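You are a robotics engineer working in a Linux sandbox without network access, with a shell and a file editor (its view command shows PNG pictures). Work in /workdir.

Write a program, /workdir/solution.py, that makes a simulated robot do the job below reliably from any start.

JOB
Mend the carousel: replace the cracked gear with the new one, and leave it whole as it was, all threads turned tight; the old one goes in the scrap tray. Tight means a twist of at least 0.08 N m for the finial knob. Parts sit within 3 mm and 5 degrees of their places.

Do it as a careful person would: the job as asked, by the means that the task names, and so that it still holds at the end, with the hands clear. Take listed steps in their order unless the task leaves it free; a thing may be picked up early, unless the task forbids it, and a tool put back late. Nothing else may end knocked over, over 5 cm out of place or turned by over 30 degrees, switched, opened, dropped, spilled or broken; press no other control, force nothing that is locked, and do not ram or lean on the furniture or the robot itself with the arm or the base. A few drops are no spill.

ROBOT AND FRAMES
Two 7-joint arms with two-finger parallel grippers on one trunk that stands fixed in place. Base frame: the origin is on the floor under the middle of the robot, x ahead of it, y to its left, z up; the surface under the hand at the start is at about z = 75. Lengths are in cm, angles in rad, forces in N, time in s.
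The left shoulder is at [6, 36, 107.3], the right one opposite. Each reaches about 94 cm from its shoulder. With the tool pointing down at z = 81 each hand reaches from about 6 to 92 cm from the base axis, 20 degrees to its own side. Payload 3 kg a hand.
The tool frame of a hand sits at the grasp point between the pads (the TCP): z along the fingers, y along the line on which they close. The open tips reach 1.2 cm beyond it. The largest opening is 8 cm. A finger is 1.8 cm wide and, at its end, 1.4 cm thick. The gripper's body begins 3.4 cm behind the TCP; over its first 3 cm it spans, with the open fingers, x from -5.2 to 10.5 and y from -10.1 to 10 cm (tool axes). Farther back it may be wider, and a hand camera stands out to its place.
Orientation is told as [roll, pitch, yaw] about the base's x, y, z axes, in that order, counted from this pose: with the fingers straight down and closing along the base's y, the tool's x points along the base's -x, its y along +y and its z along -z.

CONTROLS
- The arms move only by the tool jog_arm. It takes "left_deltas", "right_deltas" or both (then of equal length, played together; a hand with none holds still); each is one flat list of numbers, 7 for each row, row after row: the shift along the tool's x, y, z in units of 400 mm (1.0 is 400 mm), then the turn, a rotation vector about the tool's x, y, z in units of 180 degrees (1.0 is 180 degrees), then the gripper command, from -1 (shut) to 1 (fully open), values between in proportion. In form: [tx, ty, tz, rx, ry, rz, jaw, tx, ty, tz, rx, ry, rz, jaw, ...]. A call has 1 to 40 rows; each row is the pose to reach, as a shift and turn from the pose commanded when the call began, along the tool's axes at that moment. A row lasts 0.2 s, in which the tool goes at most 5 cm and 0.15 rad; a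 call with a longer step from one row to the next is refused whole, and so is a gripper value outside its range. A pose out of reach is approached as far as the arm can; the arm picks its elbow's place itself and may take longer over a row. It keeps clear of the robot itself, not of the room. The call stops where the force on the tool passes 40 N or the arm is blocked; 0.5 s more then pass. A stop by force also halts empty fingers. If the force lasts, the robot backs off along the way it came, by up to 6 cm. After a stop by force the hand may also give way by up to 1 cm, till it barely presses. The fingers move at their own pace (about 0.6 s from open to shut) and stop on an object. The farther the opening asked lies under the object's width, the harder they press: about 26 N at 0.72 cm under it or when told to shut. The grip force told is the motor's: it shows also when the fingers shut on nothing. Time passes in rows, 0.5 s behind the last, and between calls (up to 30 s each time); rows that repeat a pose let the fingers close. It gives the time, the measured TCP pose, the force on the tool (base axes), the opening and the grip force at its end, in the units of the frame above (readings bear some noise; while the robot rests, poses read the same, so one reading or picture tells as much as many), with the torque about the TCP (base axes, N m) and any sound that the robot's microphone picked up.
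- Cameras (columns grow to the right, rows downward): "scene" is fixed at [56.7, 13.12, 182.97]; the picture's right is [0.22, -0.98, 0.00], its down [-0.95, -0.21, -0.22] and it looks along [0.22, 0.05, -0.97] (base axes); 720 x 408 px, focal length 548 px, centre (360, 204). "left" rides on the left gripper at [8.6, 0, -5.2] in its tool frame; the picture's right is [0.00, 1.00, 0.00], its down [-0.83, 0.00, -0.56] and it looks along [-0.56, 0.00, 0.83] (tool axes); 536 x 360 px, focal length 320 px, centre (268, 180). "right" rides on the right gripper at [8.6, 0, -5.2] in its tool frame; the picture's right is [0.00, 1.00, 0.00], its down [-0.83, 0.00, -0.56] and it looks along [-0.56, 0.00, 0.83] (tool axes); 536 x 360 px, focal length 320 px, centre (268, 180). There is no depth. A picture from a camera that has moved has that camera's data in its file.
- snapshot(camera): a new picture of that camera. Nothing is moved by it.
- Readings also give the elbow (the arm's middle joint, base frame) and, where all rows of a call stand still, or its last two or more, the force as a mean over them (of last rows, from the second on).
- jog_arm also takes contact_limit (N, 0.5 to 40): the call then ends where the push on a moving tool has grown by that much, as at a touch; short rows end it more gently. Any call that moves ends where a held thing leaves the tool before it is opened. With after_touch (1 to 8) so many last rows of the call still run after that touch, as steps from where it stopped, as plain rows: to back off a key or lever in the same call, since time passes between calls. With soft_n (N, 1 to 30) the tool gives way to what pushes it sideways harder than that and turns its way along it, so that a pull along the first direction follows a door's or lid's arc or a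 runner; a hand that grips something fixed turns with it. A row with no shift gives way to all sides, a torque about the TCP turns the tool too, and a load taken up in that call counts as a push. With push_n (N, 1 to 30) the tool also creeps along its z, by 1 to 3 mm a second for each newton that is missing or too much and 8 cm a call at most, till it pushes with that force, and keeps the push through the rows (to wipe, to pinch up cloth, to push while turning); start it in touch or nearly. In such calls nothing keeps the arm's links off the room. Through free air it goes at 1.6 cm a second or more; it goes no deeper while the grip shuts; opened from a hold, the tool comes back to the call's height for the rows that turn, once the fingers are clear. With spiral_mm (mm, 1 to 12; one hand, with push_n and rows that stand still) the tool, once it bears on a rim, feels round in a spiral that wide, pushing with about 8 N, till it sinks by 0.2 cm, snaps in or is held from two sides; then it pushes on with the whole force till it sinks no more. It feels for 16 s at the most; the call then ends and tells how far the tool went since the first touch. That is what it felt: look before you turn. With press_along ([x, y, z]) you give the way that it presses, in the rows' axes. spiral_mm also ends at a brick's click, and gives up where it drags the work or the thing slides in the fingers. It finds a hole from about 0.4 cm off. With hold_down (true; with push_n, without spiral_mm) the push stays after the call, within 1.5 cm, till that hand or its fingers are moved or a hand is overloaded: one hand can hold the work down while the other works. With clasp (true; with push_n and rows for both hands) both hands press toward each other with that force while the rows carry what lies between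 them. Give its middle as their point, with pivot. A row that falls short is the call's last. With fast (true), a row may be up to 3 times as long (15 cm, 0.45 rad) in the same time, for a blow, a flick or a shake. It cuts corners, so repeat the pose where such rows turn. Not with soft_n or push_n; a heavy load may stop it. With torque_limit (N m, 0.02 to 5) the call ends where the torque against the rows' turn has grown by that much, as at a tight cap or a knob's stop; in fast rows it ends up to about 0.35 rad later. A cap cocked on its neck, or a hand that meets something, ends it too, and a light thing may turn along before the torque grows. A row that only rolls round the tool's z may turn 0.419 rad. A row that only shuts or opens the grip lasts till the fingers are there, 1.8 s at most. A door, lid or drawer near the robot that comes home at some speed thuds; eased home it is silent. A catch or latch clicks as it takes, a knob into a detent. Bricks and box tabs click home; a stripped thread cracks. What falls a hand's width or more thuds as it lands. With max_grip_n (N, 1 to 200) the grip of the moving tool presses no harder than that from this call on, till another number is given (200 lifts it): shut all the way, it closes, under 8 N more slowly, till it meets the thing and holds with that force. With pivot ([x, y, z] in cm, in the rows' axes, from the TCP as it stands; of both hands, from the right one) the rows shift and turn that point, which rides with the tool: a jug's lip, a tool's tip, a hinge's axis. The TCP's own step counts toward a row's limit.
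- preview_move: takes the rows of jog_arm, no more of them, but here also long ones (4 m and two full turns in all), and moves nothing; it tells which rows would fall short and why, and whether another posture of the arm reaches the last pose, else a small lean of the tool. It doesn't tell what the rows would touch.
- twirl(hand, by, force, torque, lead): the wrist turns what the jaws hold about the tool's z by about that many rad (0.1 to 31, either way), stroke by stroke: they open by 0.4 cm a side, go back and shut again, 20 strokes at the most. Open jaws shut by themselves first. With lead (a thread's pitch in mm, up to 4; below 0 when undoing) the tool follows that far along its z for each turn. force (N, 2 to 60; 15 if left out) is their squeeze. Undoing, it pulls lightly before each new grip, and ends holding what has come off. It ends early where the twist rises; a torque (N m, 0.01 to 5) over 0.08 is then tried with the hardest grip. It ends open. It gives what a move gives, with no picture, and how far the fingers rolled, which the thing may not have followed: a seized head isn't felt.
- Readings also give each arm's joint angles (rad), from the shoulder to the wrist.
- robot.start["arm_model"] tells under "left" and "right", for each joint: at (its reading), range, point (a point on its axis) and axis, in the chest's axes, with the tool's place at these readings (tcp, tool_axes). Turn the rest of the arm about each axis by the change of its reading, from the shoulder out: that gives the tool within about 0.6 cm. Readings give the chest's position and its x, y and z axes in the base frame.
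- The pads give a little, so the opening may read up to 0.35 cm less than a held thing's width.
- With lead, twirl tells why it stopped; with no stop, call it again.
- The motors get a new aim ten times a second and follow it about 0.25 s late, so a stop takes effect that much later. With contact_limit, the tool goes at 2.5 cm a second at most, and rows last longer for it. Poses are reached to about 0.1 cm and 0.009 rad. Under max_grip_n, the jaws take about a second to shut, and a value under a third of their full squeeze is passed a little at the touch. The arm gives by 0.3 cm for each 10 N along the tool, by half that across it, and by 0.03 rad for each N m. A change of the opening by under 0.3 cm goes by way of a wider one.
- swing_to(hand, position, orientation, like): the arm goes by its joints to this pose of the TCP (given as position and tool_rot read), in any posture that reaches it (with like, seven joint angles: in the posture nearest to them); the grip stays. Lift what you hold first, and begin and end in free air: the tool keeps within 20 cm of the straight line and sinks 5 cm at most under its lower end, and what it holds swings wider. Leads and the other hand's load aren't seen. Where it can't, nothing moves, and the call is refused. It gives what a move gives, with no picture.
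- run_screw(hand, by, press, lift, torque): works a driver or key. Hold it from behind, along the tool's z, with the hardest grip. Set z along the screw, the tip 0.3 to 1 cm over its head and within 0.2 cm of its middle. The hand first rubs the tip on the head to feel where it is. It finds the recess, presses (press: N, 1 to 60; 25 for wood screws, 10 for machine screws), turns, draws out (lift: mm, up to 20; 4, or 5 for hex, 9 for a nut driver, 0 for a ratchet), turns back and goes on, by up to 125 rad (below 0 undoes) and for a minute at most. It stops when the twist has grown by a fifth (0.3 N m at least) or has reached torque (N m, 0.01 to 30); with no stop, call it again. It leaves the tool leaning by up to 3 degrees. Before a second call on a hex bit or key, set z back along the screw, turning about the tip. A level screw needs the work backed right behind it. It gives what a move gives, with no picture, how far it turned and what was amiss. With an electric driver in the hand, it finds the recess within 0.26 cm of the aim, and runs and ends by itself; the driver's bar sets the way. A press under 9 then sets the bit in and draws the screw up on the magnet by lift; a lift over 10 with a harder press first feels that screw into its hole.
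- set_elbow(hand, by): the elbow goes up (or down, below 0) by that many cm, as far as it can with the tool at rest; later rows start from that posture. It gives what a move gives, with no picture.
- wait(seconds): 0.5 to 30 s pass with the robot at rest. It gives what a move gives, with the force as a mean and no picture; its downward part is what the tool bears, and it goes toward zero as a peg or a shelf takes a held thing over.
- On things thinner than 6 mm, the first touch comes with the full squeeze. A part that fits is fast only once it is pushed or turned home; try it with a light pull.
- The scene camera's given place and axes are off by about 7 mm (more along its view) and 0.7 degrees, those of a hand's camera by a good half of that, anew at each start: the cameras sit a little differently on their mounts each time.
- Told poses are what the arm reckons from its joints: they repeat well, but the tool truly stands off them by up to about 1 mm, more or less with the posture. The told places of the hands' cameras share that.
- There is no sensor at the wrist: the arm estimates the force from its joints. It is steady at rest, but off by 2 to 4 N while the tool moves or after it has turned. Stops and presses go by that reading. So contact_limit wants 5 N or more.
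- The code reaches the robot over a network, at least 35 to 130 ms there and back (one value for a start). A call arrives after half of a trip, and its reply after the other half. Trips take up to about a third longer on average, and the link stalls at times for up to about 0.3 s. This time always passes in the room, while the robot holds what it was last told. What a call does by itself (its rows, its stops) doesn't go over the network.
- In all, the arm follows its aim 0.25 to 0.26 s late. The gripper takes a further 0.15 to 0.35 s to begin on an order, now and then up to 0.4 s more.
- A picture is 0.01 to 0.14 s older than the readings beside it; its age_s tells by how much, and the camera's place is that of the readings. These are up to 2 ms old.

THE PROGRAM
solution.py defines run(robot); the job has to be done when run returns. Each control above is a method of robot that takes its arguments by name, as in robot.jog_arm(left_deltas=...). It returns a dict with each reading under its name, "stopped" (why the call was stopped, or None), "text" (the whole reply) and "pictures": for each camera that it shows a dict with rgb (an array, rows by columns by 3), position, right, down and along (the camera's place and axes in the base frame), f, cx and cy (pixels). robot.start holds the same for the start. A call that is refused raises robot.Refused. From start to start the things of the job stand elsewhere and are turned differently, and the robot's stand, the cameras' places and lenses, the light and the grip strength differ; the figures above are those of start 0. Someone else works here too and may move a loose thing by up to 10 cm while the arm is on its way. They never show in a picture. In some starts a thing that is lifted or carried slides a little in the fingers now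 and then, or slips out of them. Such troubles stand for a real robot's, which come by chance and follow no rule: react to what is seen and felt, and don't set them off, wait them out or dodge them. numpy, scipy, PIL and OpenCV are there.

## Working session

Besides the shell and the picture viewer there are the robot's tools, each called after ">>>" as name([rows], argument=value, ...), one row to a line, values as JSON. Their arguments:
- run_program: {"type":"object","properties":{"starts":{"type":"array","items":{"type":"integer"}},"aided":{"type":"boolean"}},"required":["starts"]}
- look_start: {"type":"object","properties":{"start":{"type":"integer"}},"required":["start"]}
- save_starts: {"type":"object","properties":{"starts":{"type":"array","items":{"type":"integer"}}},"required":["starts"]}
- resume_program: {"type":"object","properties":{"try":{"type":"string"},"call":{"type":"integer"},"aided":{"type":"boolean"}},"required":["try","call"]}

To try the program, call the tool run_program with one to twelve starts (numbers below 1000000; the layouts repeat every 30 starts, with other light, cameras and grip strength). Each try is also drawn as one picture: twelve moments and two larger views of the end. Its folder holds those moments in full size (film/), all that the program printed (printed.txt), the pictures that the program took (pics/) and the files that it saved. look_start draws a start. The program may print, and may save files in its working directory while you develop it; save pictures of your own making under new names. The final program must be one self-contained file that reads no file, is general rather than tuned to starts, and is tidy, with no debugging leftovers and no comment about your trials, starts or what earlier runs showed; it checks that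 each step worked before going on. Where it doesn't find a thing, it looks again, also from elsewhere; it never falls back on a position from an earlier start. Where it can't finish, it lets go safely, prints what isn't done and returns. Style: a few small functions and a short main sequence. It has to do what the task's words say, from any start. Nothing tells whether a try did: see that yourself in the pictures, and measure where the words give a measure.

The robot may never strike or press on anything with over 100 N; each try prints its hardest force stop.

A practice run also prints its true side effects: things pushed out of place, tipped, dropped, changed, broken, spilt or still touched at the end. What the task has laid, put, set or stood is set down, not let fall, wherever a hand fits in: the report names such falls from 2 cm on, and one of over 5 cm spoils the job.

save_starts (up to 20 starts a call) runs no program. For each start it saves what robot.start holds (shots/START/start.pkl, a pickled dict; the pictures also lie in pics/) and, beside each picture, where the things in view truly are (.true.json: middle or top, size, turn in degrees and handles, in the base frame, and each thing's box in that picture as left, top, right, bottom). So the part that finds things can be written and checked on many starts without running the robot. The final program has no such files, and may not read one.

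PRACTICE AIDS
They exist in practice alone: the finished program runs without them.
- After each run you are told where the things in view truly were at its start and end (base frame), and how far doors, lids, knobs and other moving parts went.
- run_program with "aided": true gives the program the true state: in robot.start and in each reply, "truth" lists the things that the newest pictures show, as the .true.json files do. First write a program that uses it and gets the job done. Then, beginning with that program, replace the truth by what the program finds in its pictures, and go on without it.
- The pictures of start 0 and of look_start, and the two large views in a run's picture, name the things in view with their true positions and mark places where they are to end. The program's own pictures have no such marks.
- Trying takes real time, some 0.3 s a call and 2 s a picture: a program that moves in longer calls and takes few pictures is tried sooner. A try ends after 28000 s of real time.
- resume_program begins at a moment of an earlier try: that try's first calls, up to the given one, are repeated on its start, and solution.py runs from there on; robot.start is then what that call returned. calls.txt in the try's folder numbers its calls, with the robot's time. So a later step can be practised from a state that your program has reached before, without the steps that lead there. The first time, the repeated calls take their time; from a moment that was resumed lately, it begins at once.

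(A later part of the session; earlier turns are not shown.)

```bash
cd /workdir && cat core.py
```

```text
"""Mend the carousel: take it apart, swap the cracked gear for the new one and rebuild it.

Lengths are in cm and angles in rad. A hand's attitude is a lean (of the fingers, out of the
vertical) and a heading (the way they lean; the hand's camera is on that side).
"""
from dataclasses import dataclass

import cv2
import numpy as np
from scipy import ndimage
from scipy.spatial.transform import Rotation

UP = np.array([0.0, 0.0, 1.0])
TABLE = 75.0
AXLE_TOP, PIN_TOP, TRAY_FLOOR = 14.3, 2.7, 0.4  # above the table
LOOK_Z, CARRY_Z, SURVEY_Z = 93.5, 95.5, 108.0  # heights of the TCP
STATIONS = [(72, 38), (72, 2), (60, 2), (60, 38)]  # views that cover the table between them
FLAT, STEEP = np.radians(42), np.radians(30)  # leans that keep the gripper's body off the axle
PITCH = 0.1
STROKE = 5.2  # wrist roll for one turn of the finial
TRIES = 5
CELL = 0.5
GRID = np.stack(np.meshgrid(np.arange(45, 110, CELL), np.arange(-45, 80, CELL), indexing="ij"), -1)

# Weights of R, G and B under which a thing stands out.
RED, YELLOW, GREEN, BLUE, LIGHT = (1, -1, 0), (0.5, 0.5, -1), (0, 1, -1), (-1, 0, 1), (0.5, 0.5, 0)


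class Trouble(Exception):
    """A step did not work."""


# ---------------------------------------------------------------- geometry

def ahead(heading):
    return np.array([np.cos(heading), np.sin(heading), 0.0 * heading]).T


def apart(a, b):
    """Distance as seen from above."""
    return np.linalg.norm(np.asarray(a)[..., :2] - np.asarray(b)[..., :2], axis=-1)


def wrap(angle, period=2 * np.pi):
    return (angle + period / 2) % period - period / 2


def tool_frame(lean, heading):
    return Rotation.from_euler("xyz", [np.pi, -lean, heading])


def ring(radius, height, wall=0.0, hole=False, angles=None):
    """Outline samples (point, tangent, height of the wall below) with the part to their left."""
    if angles is None:
        angles = np.linspace(0, 2 * np.pi, 32 if hole else 96, endpoint=False)
    tangents = ahead(angles + (-1 if hole else 1) * np.pi / 2)
    return np.c_[radius * ahead(angles) + height * UP, tangents, np.full(len(angles), wall)]


def stripes():
    """Outline samples of the canopy's six red stripes."""
    samples = []
    for start in np.arange(6) * np.pi / 3:
        for angle, way in ((start, 1), (start + np.pi / 6, -1)):
            slope = ahead(angle) - 0.357 * UP
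            samples += [[*(3.263 * UP + r * slope), *(way * slope), 0] for r in np.linspace(2, 5.8, 8)]
        samples += list(ring(6.2, 1.05, 1.05, angles=start + np.linspace(0.07, 0.45, 7)))
    return np.array(samples)


def block(x, half_width, back):
    """Points that fill a box in the tool frame."""
    spans = x, (-half_width, half_width), (-back[1], -back[0])
    axes = [np.linspace(low, high, int((high - low) / 0.7) + 2) for low, high in spans]
    return np.stack(np.meshgrid(*axes), -1).reshape(-1, 3)


GRIPPER = np.vstack([
    block((-0.9, 0.9), 2.8, (-1.2, 1.0)), block((-0.9, 0.9), 4.0, (1.0, 3.4)),  # fingers
    block((-2.1, 2.1), 10.1, (3.4, 6.0)), block((-3.1, 3.1), 10.1, (6.0, 11.0)),  # body
    block((-5.2, -3.0), 1.7, (5.0, 9.0)), block((-4.4, 4.4), 4.4, (12.0, 22.0)),  # plug, wrist
    block((3.0, 8.5), 0.5, (8.0, 10.2)), block((7.6, 11.5), 1.3, (5.6, 9.1)),  # camera
])


@dataclass(eq=False)
class Part:
    name: str
    shade: tuple
    outline: np.ndarray
    solids: list  # upright cylinders (radius, height) that enclose it, the widest first
    seat: float = 0.0  # height of its underside above the table in the whole carousel
    hold: float = 0.0  # height of the grasp above its underside
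    width: float = 0.0  # opening of the jaws on it
    lean: float = FLAT
    position: np.ndarray = None  # middle of its underside
    yaw: float = 0.0

    @property
    def radius(self):
        return self.solids[0][0]

    def grasp_point(self, position, heading):
        return position + self.hold * UP - 0.25 * self.lean * ahead(heading)


# ---------------------------------------------------------------- vision

class View:
    """A picture of a hand's camera in linear light, with the fingers blanked out."""

    def __init__(self, picture, hand):
        self.origin = np.asarray(picture["position"])
        self.axes = np.array([picture["right"], picture["down"], picture["along"]])
        self.focal, self.centre = picture["f"], np.array([picture["cx"], picture["cy"]]) - 0.5
        self.mount = hand.mount
        self.light = (picture["rgb"].astype(np.float32) / 255) ** 2.2
        for side in (-1, 1):
            finger = [[x, side * (hand.gap / 2 + y), z] for x in (-1, 1)
                      for y, z in ((0, 1.3), (1.6, 1.3), (2.8, -2.5), (0, -2.5))]
            corners = self.project(hand.position + hand.frame.apply(finger))
            cv2.fillConvexPoly(self.light, cv2.convexHull(np.int32(corners)), [np.nan] * 3)

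    def project(self, points, change=0.0):
        """Pixels of points. The mount is the camera's shift and turn from its told place."""
        mount = self.mount + change
        local = (points - self.origin) @ self.axes.T + mount[:3]
        local = local + np.cross(mount[3:], local)
        return self.centre + self.focal * local[..., :2] / local[..., 2:]

    def trace(self, outline, pose):
        """Pixels and outward normals of an outline. A wall that faces the camera shows its foot."""
        turn = Rotation.from_euler("zyx", pose[3:6])
        points, tangents, axis = turn.apply(outline[:, :3]) + pose[:3], turn.apply(outline[:, 3:6]), turn.apply(UP)
        facing = (np.cross(tangents, axis) * (self.origin - points)).sum(1) > 0
        points -= np.outer(facing * outline[:, 6], axis)
        pixels = self.project(points, pose[6:])
        along = self.project(points + 0.01 * tangents, pose[6:]) - pixels
        return pixels, along[:, ::-1] * [-1, 1] / np.linalg.norm(along, axis=1, keepdims=True)


def sample(image, pixels):
    return ndimage.map_coordinates(image, [pixels[..., 1], pixels[..., 0]], order=1, cval=np.nan)


def find_edges(view, part, pose, spread, reach):
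    """For each visible outline sample: how it moves with each unknown, and how far off an edge is."""
    pixels, normals = view.trace(part.outline, pose)
    slopes = [((view.trace(part.outline, pose + 1e-5 * step)[0] - pixels) * normals).sum(1) * 1e5
              for step in np.diag(spread)]
    steps = np.arange(-reach - 2, reach + 2.1, 0.25)
    profiles = sample(view.light @ np.float32(part.shade), pixels[:, None] + steps[:, None] * normals[:, None])
    fall = -ndimage.gaussian_filter(profiles, (1, 4), order=(0, 1), truncate=2)[:, 8:-8]
    visible, fall = np.isfinite(fall[:, 4 * reach]), np.nan_to_num(fall)
    offsets = steps[8 + fall.argmax(1)]
    found = (fall.max(1) > 0.005 * sample(view.light.max(2), pixels)) & (abs(offsets) < reach)
    return np.transpose(slopes + [np.where(found, offsets, 1e3)])[visible]


def fit(part, views, shift=(1, 1, 0), tilt=0.0, mount=(0, 0)):
    """Fit a part's outline to the views. The arguments tell how far each unknown may be off.

    Returns its pose (position, yaw, two tilts), the change of the camera's mount and the share
    of the visible outline that lies on edges.
    """
    start = np.r_[part.position, part.yaw, np.zeros(8)]
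    spread = np.r_[shift, 0.2 * (part.name == "canopy"), tilt, tilt, np.repeat(mount, 3)]
    unknown = np.zeros(12)
    for reach in (14, 9, 6, 4, 3):
        edges = np.vstack([find_edges(view, part, start + spread * unknown, spread, reach) for view in views])
        slopes, offsets, step = edges[:, :-1], edges[:, -1], np.zeros(12)
        for _ in range(5):
            weighted = slopes.T / (1 + ((offsets - slopes @ step) * 3 / reach) ** 2) ** 2
            step = np.linalg.solve(weighted @ slopes + np.eye(12), weighted @ offsets - unknown)
        unknown += step
    pose = start + spread * unknown
    return pose[:6], pose[6:], (abs(offsets - slopes @ step) < 2).sum() / max(len(offsets), 30)


def spot(part, view):
    raise NotImplementedError


def stripe_yaw(canopy, view):
    angles = np.linspace(0, 2 * np.pi, 180, endpoint=False)
    red = sample(view.light @ np.float32(RED), view.project(canopy.position + 1.7 * UP + 4.5 * ahead(angles)))
    return np.angle(np.nansum(red * np.exp(6j * angles))) / 6 - np.pi / 12


def bare_table(view, height):
    """The cells of GRID where the view shows empty table: its largest smooth and bright area."""
    tone = ndimage.gaussian_filter(np.log(np.nan_to_num(view.light) + 0.01), (1.5, 1.5, 0))
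    smooth = np.hypot(*np.gradient(tone, axis=(0, 1))).max(2) < 0.035
    bright = tone[..., 1] > np.percentile(tone[..., 1][smooth], 70) - 0.7
    areas, _ = ndimage.label(ndimage.binary_erosion(smooth & bright))
    table = areas == np.bincount(areas[areas > 0]).argmax()
    return sample(np.float32(table), view.project(np.dstack([GRID, np.full(GRID.shape[:2], height)]))) > 0.5


# ---------------------------------------------------------------- moving a hand

class Hand:
    """One arm. position and frame are as measured; aim is the pose it is taken to be told."""

    def __init__(self, robot, side):
        self.robot, self.side = robot, side
        self.sign = 1 if side == "left" else -1
        self.shoulder = np.array([6, 36 * self.sign, 107.3])
        self.mount = np.zeros(6)
        self.opening = 8.0
        self.read(robot.start)

    def read(self, reply):
        """Take over a reply's readings; returns why the call ended early, if it did."""
        self.position = np.array(reply[f"{self.side}_position"], float)
        self.frame = Rotation.from_euler("xyz", reply[f"{self.side}_tool_rot"]) * tool_frame(0, np.pi)
        self.gap = reply[f"{self.side}_finger_gap"]
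        self.aim = self.position, self.frame
        return reply["stopped"] or ("out of reach" if "out of reach" in reply["text"] else "")

    @property
    def attitude(self):
        """Lean and heading, the latter counted within the wrist's range."""
        x, y, z = self.aim[1].apply([1, 0, 0])
        middle = self.outward(self.position) + 2.36 * self.sign
        return np.arcsin(z), middle + wrap(np.arctan2(y, x) - middle)

    def outward(self, position):
        return np.arctan2(position[1] - self.shoulder[1], position[0] - self.shoulder[0])

    def slack(self, position, attitude):
        """By how much the arm could stretch farther at a pose."""
        fingers = tool_frame(*attitude).apply(UP)
        arm = position - 20.7 * fingers - self.shoulder
        return 71.9 - np.hypot(arm @ fingers, np.linalg.norm(np.cross(arm, fingers)) - 8.8)

    def body(self, position, attitude):
        """Balls (centres, radii) round the gripper, and round the wrist however the elbow stands."""
        frame = tool_frame(*attitude)
        root = position - 20.7 * frame.apply(UP)
        inward = (self.shoulder - root) / np.linalg.norm(self.shoulder - root)
        x, y, _ = frame.inv().apply(inward)
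        wrists = root + 8.8 * frame.apply(ahead(np.arctan2(y, x) + np.linspace(-1, 1, 5)))
        centres = np.vstack([position + frame.apply(GRIPPER), wrists, wrists + 8 * inward])
        return centres, np.r_[np.zeros(len(GRIPPER)), np.full(10, 6.5)]

    def jog(self, rows, **options):
        """Play rows of (shift, turn) in the tool's axes."""
        rows = np.c_[np.array(rows) / np.repeat([40, np.pi], 3), np.full(len(rows), self.opening / 4 - 1)]
        return self.read(self.robot.jog_arm(**{f"{self.side}_deltas": rows.ravel().tolist()}, **options))

    def move(self, position, attitude=None, step=4.0, **options):
        """Go in a straight line; returns why it ended early, if it did."""
        if attitude is not None:
            self.wanted = attitude
        start, end = np.r_[self.aim[0], self.attitude], np.r_[position, self.wanted]
        count = int(max(np.linalg.norm((end - start)[:3]) / step, np.linalg.norm((end - start)[3:]) / 0.13)) + 2
        for leg in np.array_split(np.linspace(start, end, count), count // 23 + 1):
            origin, back = self.aim[0], self.aim[1].inv()
            stopped = self.jog([np.r_[back.apply(pose[:3] - origin), (back * tool_frame(*pose[3:])).as_rotvec()]
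                                for pose in leg], **options)
            if stopped:
                return stopped
            frames = Rotation.concatenate([tool_frame(*leg[-1, 3:]), self.frame])
            self.aim = 0.7 * leg[-1, :3] + 0.3 * self.position, frames.mean([0.7, 0.3])
        return ""

    def settle(self, position):
        """Creep up to a position, and close in on it as far as the arm can."""
        for _ in range(4):
            self.move(position, step=0.2)
            if apart(self.position, position) < 0.035:
                break

    def level(self, height, **options):
        return self.move(np.r_[self.aim[0][:2], height], **options)

    def press(self, position, step=0.1):
        """Sink to a position until something is touched."""
        stopped = self.move(position, step=step, contact_limit=5)
        if stopped:
            self.aim = np.r_[position[:2], self.position[2]], tool_frame(*self.wanted)
        return stopped

    def unfold(self):
        """Swing to a pose high over the table, in the posture that leaves the joints most room."""
        self.wanted = FLAT, 0.0
        self.read(self.robot.swing_to(hand=self.side, position=[70, 34 * self.sign, SURVEY_Z],
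                                      orientation=[0, FLAT, np.pi], like=[0, 0.3, 0, 2.0, 0, 0.2, -np.pi]))

    def travel(self, position, attitude, step=4.0):
        """Go to a pose above everything on the table, rising first where the hand is low."""
        if self.position[2] < LOOK_Z - 0.5:
            self.level(LOOK_Z, step=2.5)
        if self.move(position, attitude, step) == "out of reach":
            self.level(SURVEY_Z)
            self.unfold()
            if self.move(position, attitude, step) == "out of reach":
                raise Trouble("a place is out of the arm's reach")

    def rest(self):
        self.travel([56, 42 * self.sign, 116], self.attitude)

    def jaws(self, opening, force=200):
        self.opening, aim = opening, self.aim
        self.jog([np.zeros(6)] * 2, max_grip_n=force)
        self.aim = aim

    def roll(self, angle, advance=0.0):
        """Turn the upright hand clockwise while it sinks by advance."""
        shares = np.linspace(0, 1, int(abs(angle) / 0.4) + 2)[1:]
        position, frame = self.aim
        if self.jog(np.outer(shares, [0, 0, advance, 0, 0, angle])):
            raise Trouble("the wrist was stopped while turning")
        self.aim = position - advance * UP, frame * Rotation.from_rotvec([0, 0, angle])
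        self.wanted = 0.0, self.attitude[1]

    def twirl(self, angle, **options):
        """Turn a knob on its thread, stroke by stroke; returns why that ended early, if it did."""
        stopped = self.read(self.robot.twirl(hand=self.side, by=angle, lead=10 * PITCH * np.sign(angle), **options))
        self.opening = 0.0 if "still held" in stopped else self.gap
        self.wanted = 0.0, self.attitude[1]
        return stopped

    def view(self):
        aim = self.aim
        self.read(self.robot.wait(seconds=0.5))
        self.aim = aim
        return View(self.robot.snapshot(camera=self.side)["pictures"][self.side], self)

    def look(self, place, height=LOOK_Z):
        """A view from straight above a place, or from as near to that as the arm reaches."""
        attitude = FLAT, self.outward(place) / 2
        position = np.r_[place[:2], height] - 4 * ahead(attitude[1])
        position -= max(0, 2 - self.slack(position, attitude)) * ahead(self.outward(position))
        if self.position[2] < LOOK_Z - 0.5:
            self.level(LOOK_Z, step=2.5)
        self.opening = 8.0
        self.travel(position, attitude)
        return self.view()


# ---------------------------------------------------------------- the job

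class Bench:
    """The things on the table, and the steps that handle them."""

    def __init__(self, robot):
        self.left, self.right = Hand(robot, "left"), Hand(robot, "right")
        self.hand = self.left
        self.table = TABLE
        gear = np.vstack([ring(1.57, 0.6), ring(0.22, 1.8, hole=True)]), [(1.7, 0.7), (0.8, 1.8)]
        self.base = Part("base", BLUE, ring(5.8, 3.4, 3.4), [(5.8, 3.4), (0.3, AXLE_TOP)])
        self.old_gear = Part("cracked gear", LIGHT, *gear, 1.0, 2.05, 1.23, STEEP)
        self.new_gear = Part("new gear", LIGHT, *gear, 1.0, 2.05, 1.23, STEEP)
        self.drive = Part("green gear", GREEN, np.vstack([ring(1.96, 0.6), ring(0.32, 2.55, hole=True)]),
                          [(2.0, 0.7), (0.9, 2.6)], 2.15, 2.65, 1.7)
        self.lid = Part("lid", YELLOW, ring(5.8, 1.0, 0.2), [(5.8, 1.0), (1.4, 2.0)], 2.6, 2.47, 2.72)
        self.platform = Part("platform", LIGHT, ring(6.0, 0.4, 0.4), [(6.0, 2.4), (1.2, 6.1)], 4.7, 4.4, 2.35)
        self.canopy = Part("canopy", RED, stripes(), [(6.2, 2.0), (3.6, 2.9), (1.2, 4.2)], 9.4, 4.3, 2.3)
        self.finial = Part("finial", YELLOW, ring(1.17, 1.3, 1.3), [(1.2, 2.1)], 13.7, 1.35, 2.33, 0.0)
        self.tray = Part("tray", RED, None, [(7.5, 3.0)])
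        self.stack = [self.base, self.old_gear, self.drive, self.lid, self.platform, self.canopy, self.finial]
        self.things = self.stack + [self.new_gear, self.tray]

    # ---- finding things

    def survey(self):
        """Find the carousel, calibrate the camera on its canopy and map the table."""
        self.right.rest()
        self.left.unfold()
        hand, canopy = self.left, self.canopy
        overviews = [hand.look(station, SURVEY_Z) for station in STATIONS]
        canopy.position = next(p for p in (spot(canopy, view) for view in overviews) if p is not None)
        views = [hand.look(canopy.position, 104)]
        canopy.position = spot(canopy, views[0])
        canopy.yaw = stripe_yaw(canopy, views[0])
        views.append(hand.look(canopy.position))
        out = hand.outward(canopy.position)
        for heading in np.arange(4) * np.pi / 2:
            hand.travel(np.r_[canopy.position[:2], LOOK_Z] - ahead(out), (0, out + heading))
            views.append(hand.view())
        pose, change, share = fit(canopy, views, (1, 1, 1), mount=(0.3, 0.005))
        hand.mount += change
        self.table = pose[2] - canopy.seat
        canopy.yaw = pose[3]
        for part in self.stack:
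            part.position = np.r_[pose[:2], self.table + part.seat]
        self.bare = np.any([bare_table(view, self.table) for view in overviews], 0)
        for part in self.new_gear, self.tray:
            part.position = next(p for p in (spot(part, view) for view in overviews) if p is not None)
            part.position[2] = self.table

    def measure(self, part, view):
        if part is self.canopy:
            part.yaw += wrap(stripe_yaw(part, view) - part.yaw, np.pi / 3)
        pose, _, share = fit(part, [view])
        if part in self.stack and part not in (self.old_gear, self.new_gear):
            shift = pose[:3] - part.position
            for other in self.stack:
                other.position = other.position + shift
        part.position, part.yaw = pose[:3], pose[3]
        return share > 0.3

    def locate(self, part):
        for _ in range(TRIES):
            expected = part.position
            view = self.hand.look(expected)
            found = spot(part, view)
            if found is None:
                break
            if part in self.stack and part not in (self.old_gear, self.new_gear):
                for other in self.stack:
                    other.position = other.position + (found - expected) * [1, 1, 0]
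            part.position = np.r_[found[:2], expected[2]]
            if apart(found, expected) < 2 and (part.outline is None or self.measure(part, view)):
                return
        raise Trouble(f"the {part.name} cannot be found")

    # ---- planning

    def clearance(self, hand, position, attitude, part):
        """How far the gripper at a pose stays from all things but the part."""
        points, sizes = hand.body(position, attitude)
        gaps = [9.0]
        for other in self.things:
            for radius, height in other.solids:
                if other is not part and apart(position, other.position) > radius:
                    beside, above = apart(points, other.position) - radius, points[:, 2] - other.position[2] - height
                    gaps.append((np.hypot(beside.clip(0), above.clip(0)) - sizes).min())
        return min(gaps)

    def attitude(self, hand, part, position):
        """The most natural attitude in which a hand can hold the part at a position, or None."""
        if apart(position, self.base.position) < 1:
            if part is self.finial:
                return 0.0, hand.outward(position) - 0.3 + (part not in self.stack) * STROKE
            return part.lean, 0.0
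        if apart(position, self.base.position) < 4:
            x, y, _ = self.base.position - position
            return part.lean, min(np.arctan2(y, x) + np.radians([-45, 45]), key=lambda h: abs(h - 0.2))
        for turn in sorted(np.radians(np.arange(-15, 121, 7.5)), key=abs):
            attitude = part.lean, hand.outward(position) + hand.sign * turn
            point = part.grasp_point(position, attitude[1])
            slack = min(hand.slack(point, attitude), hand.slack(np.r_[point[:2], CARRY_Z], attitude))
            if 1 < slack and hand.slack(point, attitude) < 21 + 30 * (FLAT - part.lean) and self.clearance(hand, point, attitude, part) > 0.6:
                return attitude
        return None

    def free_place(self, part, hands):
        """The bare place nearest to the carousel where the hands can set the part down."""
        room = ndimage.distance_transform_edt(self.bare) * CELL > max(part.radius + 1.5, 5)
        for other in self.things:
            if other is not part:
                both = part.radius + other.radius
                room &= apart(GRID, other.position) > (both + 3 if both < 5 else 15 if other is self.base else 13.5)
        places = np.c_[GRID[room], np.full(room.sum(), self.table)]
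        for place in places[np.argsort(apart(places, self.base.position))][::3]:
            if all(self.attitude(hand, part, place) for hand in hands):
                return place
        raise Trouble(f"there is no room for the {part.name}")

    def use(self, hand):
        """Let the other hand go out of the way. A new hand's camera is checked against the base."""
        if hand is not self.hand:
            self.hand.rest()
            self.hand = hand
            hand.unfold()
            if not hand.mount.any():
                views = [hand.look(self.base.position, height) for height in (104, LOOK_Z)]
                hand.mount += fit(self.base, views, (0, 0, 0), mount=(0.3, 0.005))[1]

    # ---- handling

    def grasp(self, part):
        hand = self.hand
        for _ in range(TRIES):
            self.locate(part)
            attitude = self.attitude(hand, part, part.position)
            if attitude is None:
                break
            point = part.grasp_point(part.position, attitude[1])
            hand.opening = part.width + 1.5
            hand.travel(np.r_[point[:2], LOOK_Z], attitude)
            hand.move(point + 3.3 * UP, step=2.5)
            expected = part.position
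            if not self.measure(part, hand.view()) or apart(part.position, expected) > 0.3:
                continue
            hand.move(part.grasp_point(part.position, attitude[1]), step=0.4, contact_limit=8)
            hand.jaws(0)
            if abs(hand.gap - part.width) < 0.25:
                self.in_hand = hand.frame.inv().apply(part.position - hand.position), part.yaw - hand.attitude[1]
                return
            hand.jaws(part.width + 1.5)
        raise Trouble(f"the {part.name} cannot be grasped")

    def carry(self, part, place, attitude):
        """Bring the held part over a place; returns where the TCP must go to put it there."""
        hand = self.hand
        hand.level(CARRY_Z, step=1.5)
        hand.travel(np.r_[part.grasp_point(place, attitude[1])[:2], CARRY_Z], attitude, step=3)
        if abs(hand.gap - part.width) > 0.4:
            raise Trouble(f"the {part.name} slipped out of the fingers")
        part.position = hand.position + hand.frame.apply(self.in_hand[0])
        part.yaw = hand.attitude[1] + self.in_hand[1]
        pose, _, share = fit(part, [hand.view()], (0.1, 0.1, 0))
        if part is not self.finial:
            part.position = pose[:3]
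        return place + hand.position - part.position

    def release(self, part, place):
        self.hand.jaws(part.width + 1.2)
        part.position = place

    def set_down(self, part, place):
        hand = self.hand
        goal = self.carry(part, place, self.attitude(hand, part, place))
        if part in self.stack:
            self.stack.remove(part)
        hand.move(goal + 1.2 * UP, step=2.5)
        hand.view()
        hand.press(goal - 0.3 * UP)
        self.release(part, place)

    def take_off(self, part):
        self.grasp(part)
        self.set_down(part, self.free_place(part, [self.left]))

    def put_on(self, part, place, entry):
        """Lower a part over the axle or pin whose tip it meets at the height entry."""
        hand = self.hand
        self.grasp(part)
        goal = self.carry(part, place, self.attitude(hand, part, place))
        meet = goal + (entry - part.seat) * UP
        hand.move(meet + 0.8 * UP, step=2.5)
        hand.settle(meet + 0.3 * UP)
        hand.view()
        if part is self.finial:
            hand.press(meet - 0.3 * UP)
            return
        if hand.press(meet - 0.7 * UP) and hand.position[2] > meet[2] - 0.35:
            down = hand.frame.inv().apply(-UP).tolist()
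            hand.jog([np.zeros(6)] * 4, push_n=4, spiral_mm=3, press_along=down)
        for _ in range(TRIES):
            if hand.position[2] > goal[2] + 0.7:
                hand.press(np.r_[hand.aim[0][:2], goal[2] + 0.4], step=0.4)
        hand.press(np.r_[hand.aim[0][:2], goal[2] - 0.3])
        if hand.position[2] > goal[2] + 0.25:
            raise Trouble(f"the {part.name} does not go home")
        self.release(part, place)
        self.stack.append(part)

    def relay(self, part, taker):
        """Set a part down where the other hand reaches it too, and change hands."""
        self.grasp(part)
        self.set_down(part, self.free_place(part, [self.left, self.right]))
        self.use(taker)

    def turn_finial(self, way, strokes, force):
        hand = self.hand
        for _ in range(strokes):
            hand.jaws(0, force)
            hand.roll(0, 0.15)
            hand.roll(way * STROKE, way * STROKE / 2 / np.pi * PITCH)
            hand.jaws(self.finial.width + 1.1)
            hand.roll(-way * STROKE, -0.15)
            hand.view()

    # ---- the steps

    def unscrew(self):
        self.grasp(self.finial)
        self.turn_finial(-1, 7, 200)
        if "come off" not in self.hand.twirl(-20):
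            raise Trouble("the finial does not come off")
        self.set_down(self.finial, self.free_place(self.finial, [self.left]))

    def swap_gears(self):
        old, new = self.old_gear, self.new_gear
        self.locate(self.tray)
        self.locate(self.base)
        self.locate(old)
        pin = old.position - self.base.position
        if not self.attitude(self.left, old, self.tray.position + TRAY_FLOOR * UP):
            self.relay(old, self.right)
        self.grasp(old)
        self.set_down(old, self.tray.position + TRAY_FLOOR * UP)
        self.locate(old)
        self.locate(new)
        if not self.attitude(self.left, new, new.position):
            self.use(self.right)
            self.relay(new, self.left)
        self.use(self.left)
        self.locate(self.base)
        self.put_on(new, self.base.position + pin, PIN_TOP)
        self.locate(new)

    def refit(self, part):
        self.locate(max(self.stack, key=lambda other: other.radius + other.seat / 100))
        self.put_on(part, self.base.position + part.seat * UP, 3.9 if part is self.lid else AXLE_TOP)

    def screw(self):
        self.refit(self.finial)
        self.turn_finial(1, 6, 12)
        if "rose" not in self.hand.twirl(20, torque=0.1):
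            raise Trouble("the finial is not tight")
        self.locate(self.canopy)


def run(robot):
    bench = Bench(robot)
    covers = [bench.canopy, bench.platform, bench.lid, bench.drive]
    try:
        bench.survey()
        bench.unscrew()
        for part in covers:
            bench.take_off(part)
        bench.swap_gears()
        for part in reversed(covers):
            bench.refit(part)
        bench.screw()
        print("The carousel is mended.")
    except Trouble as trouble:
        print(f"The carousel is not mended: {trouble}.")
        for station in STATIONS:
            bench.hand.look(station, SURVEY_Z)
    bench.hand.rest()
```

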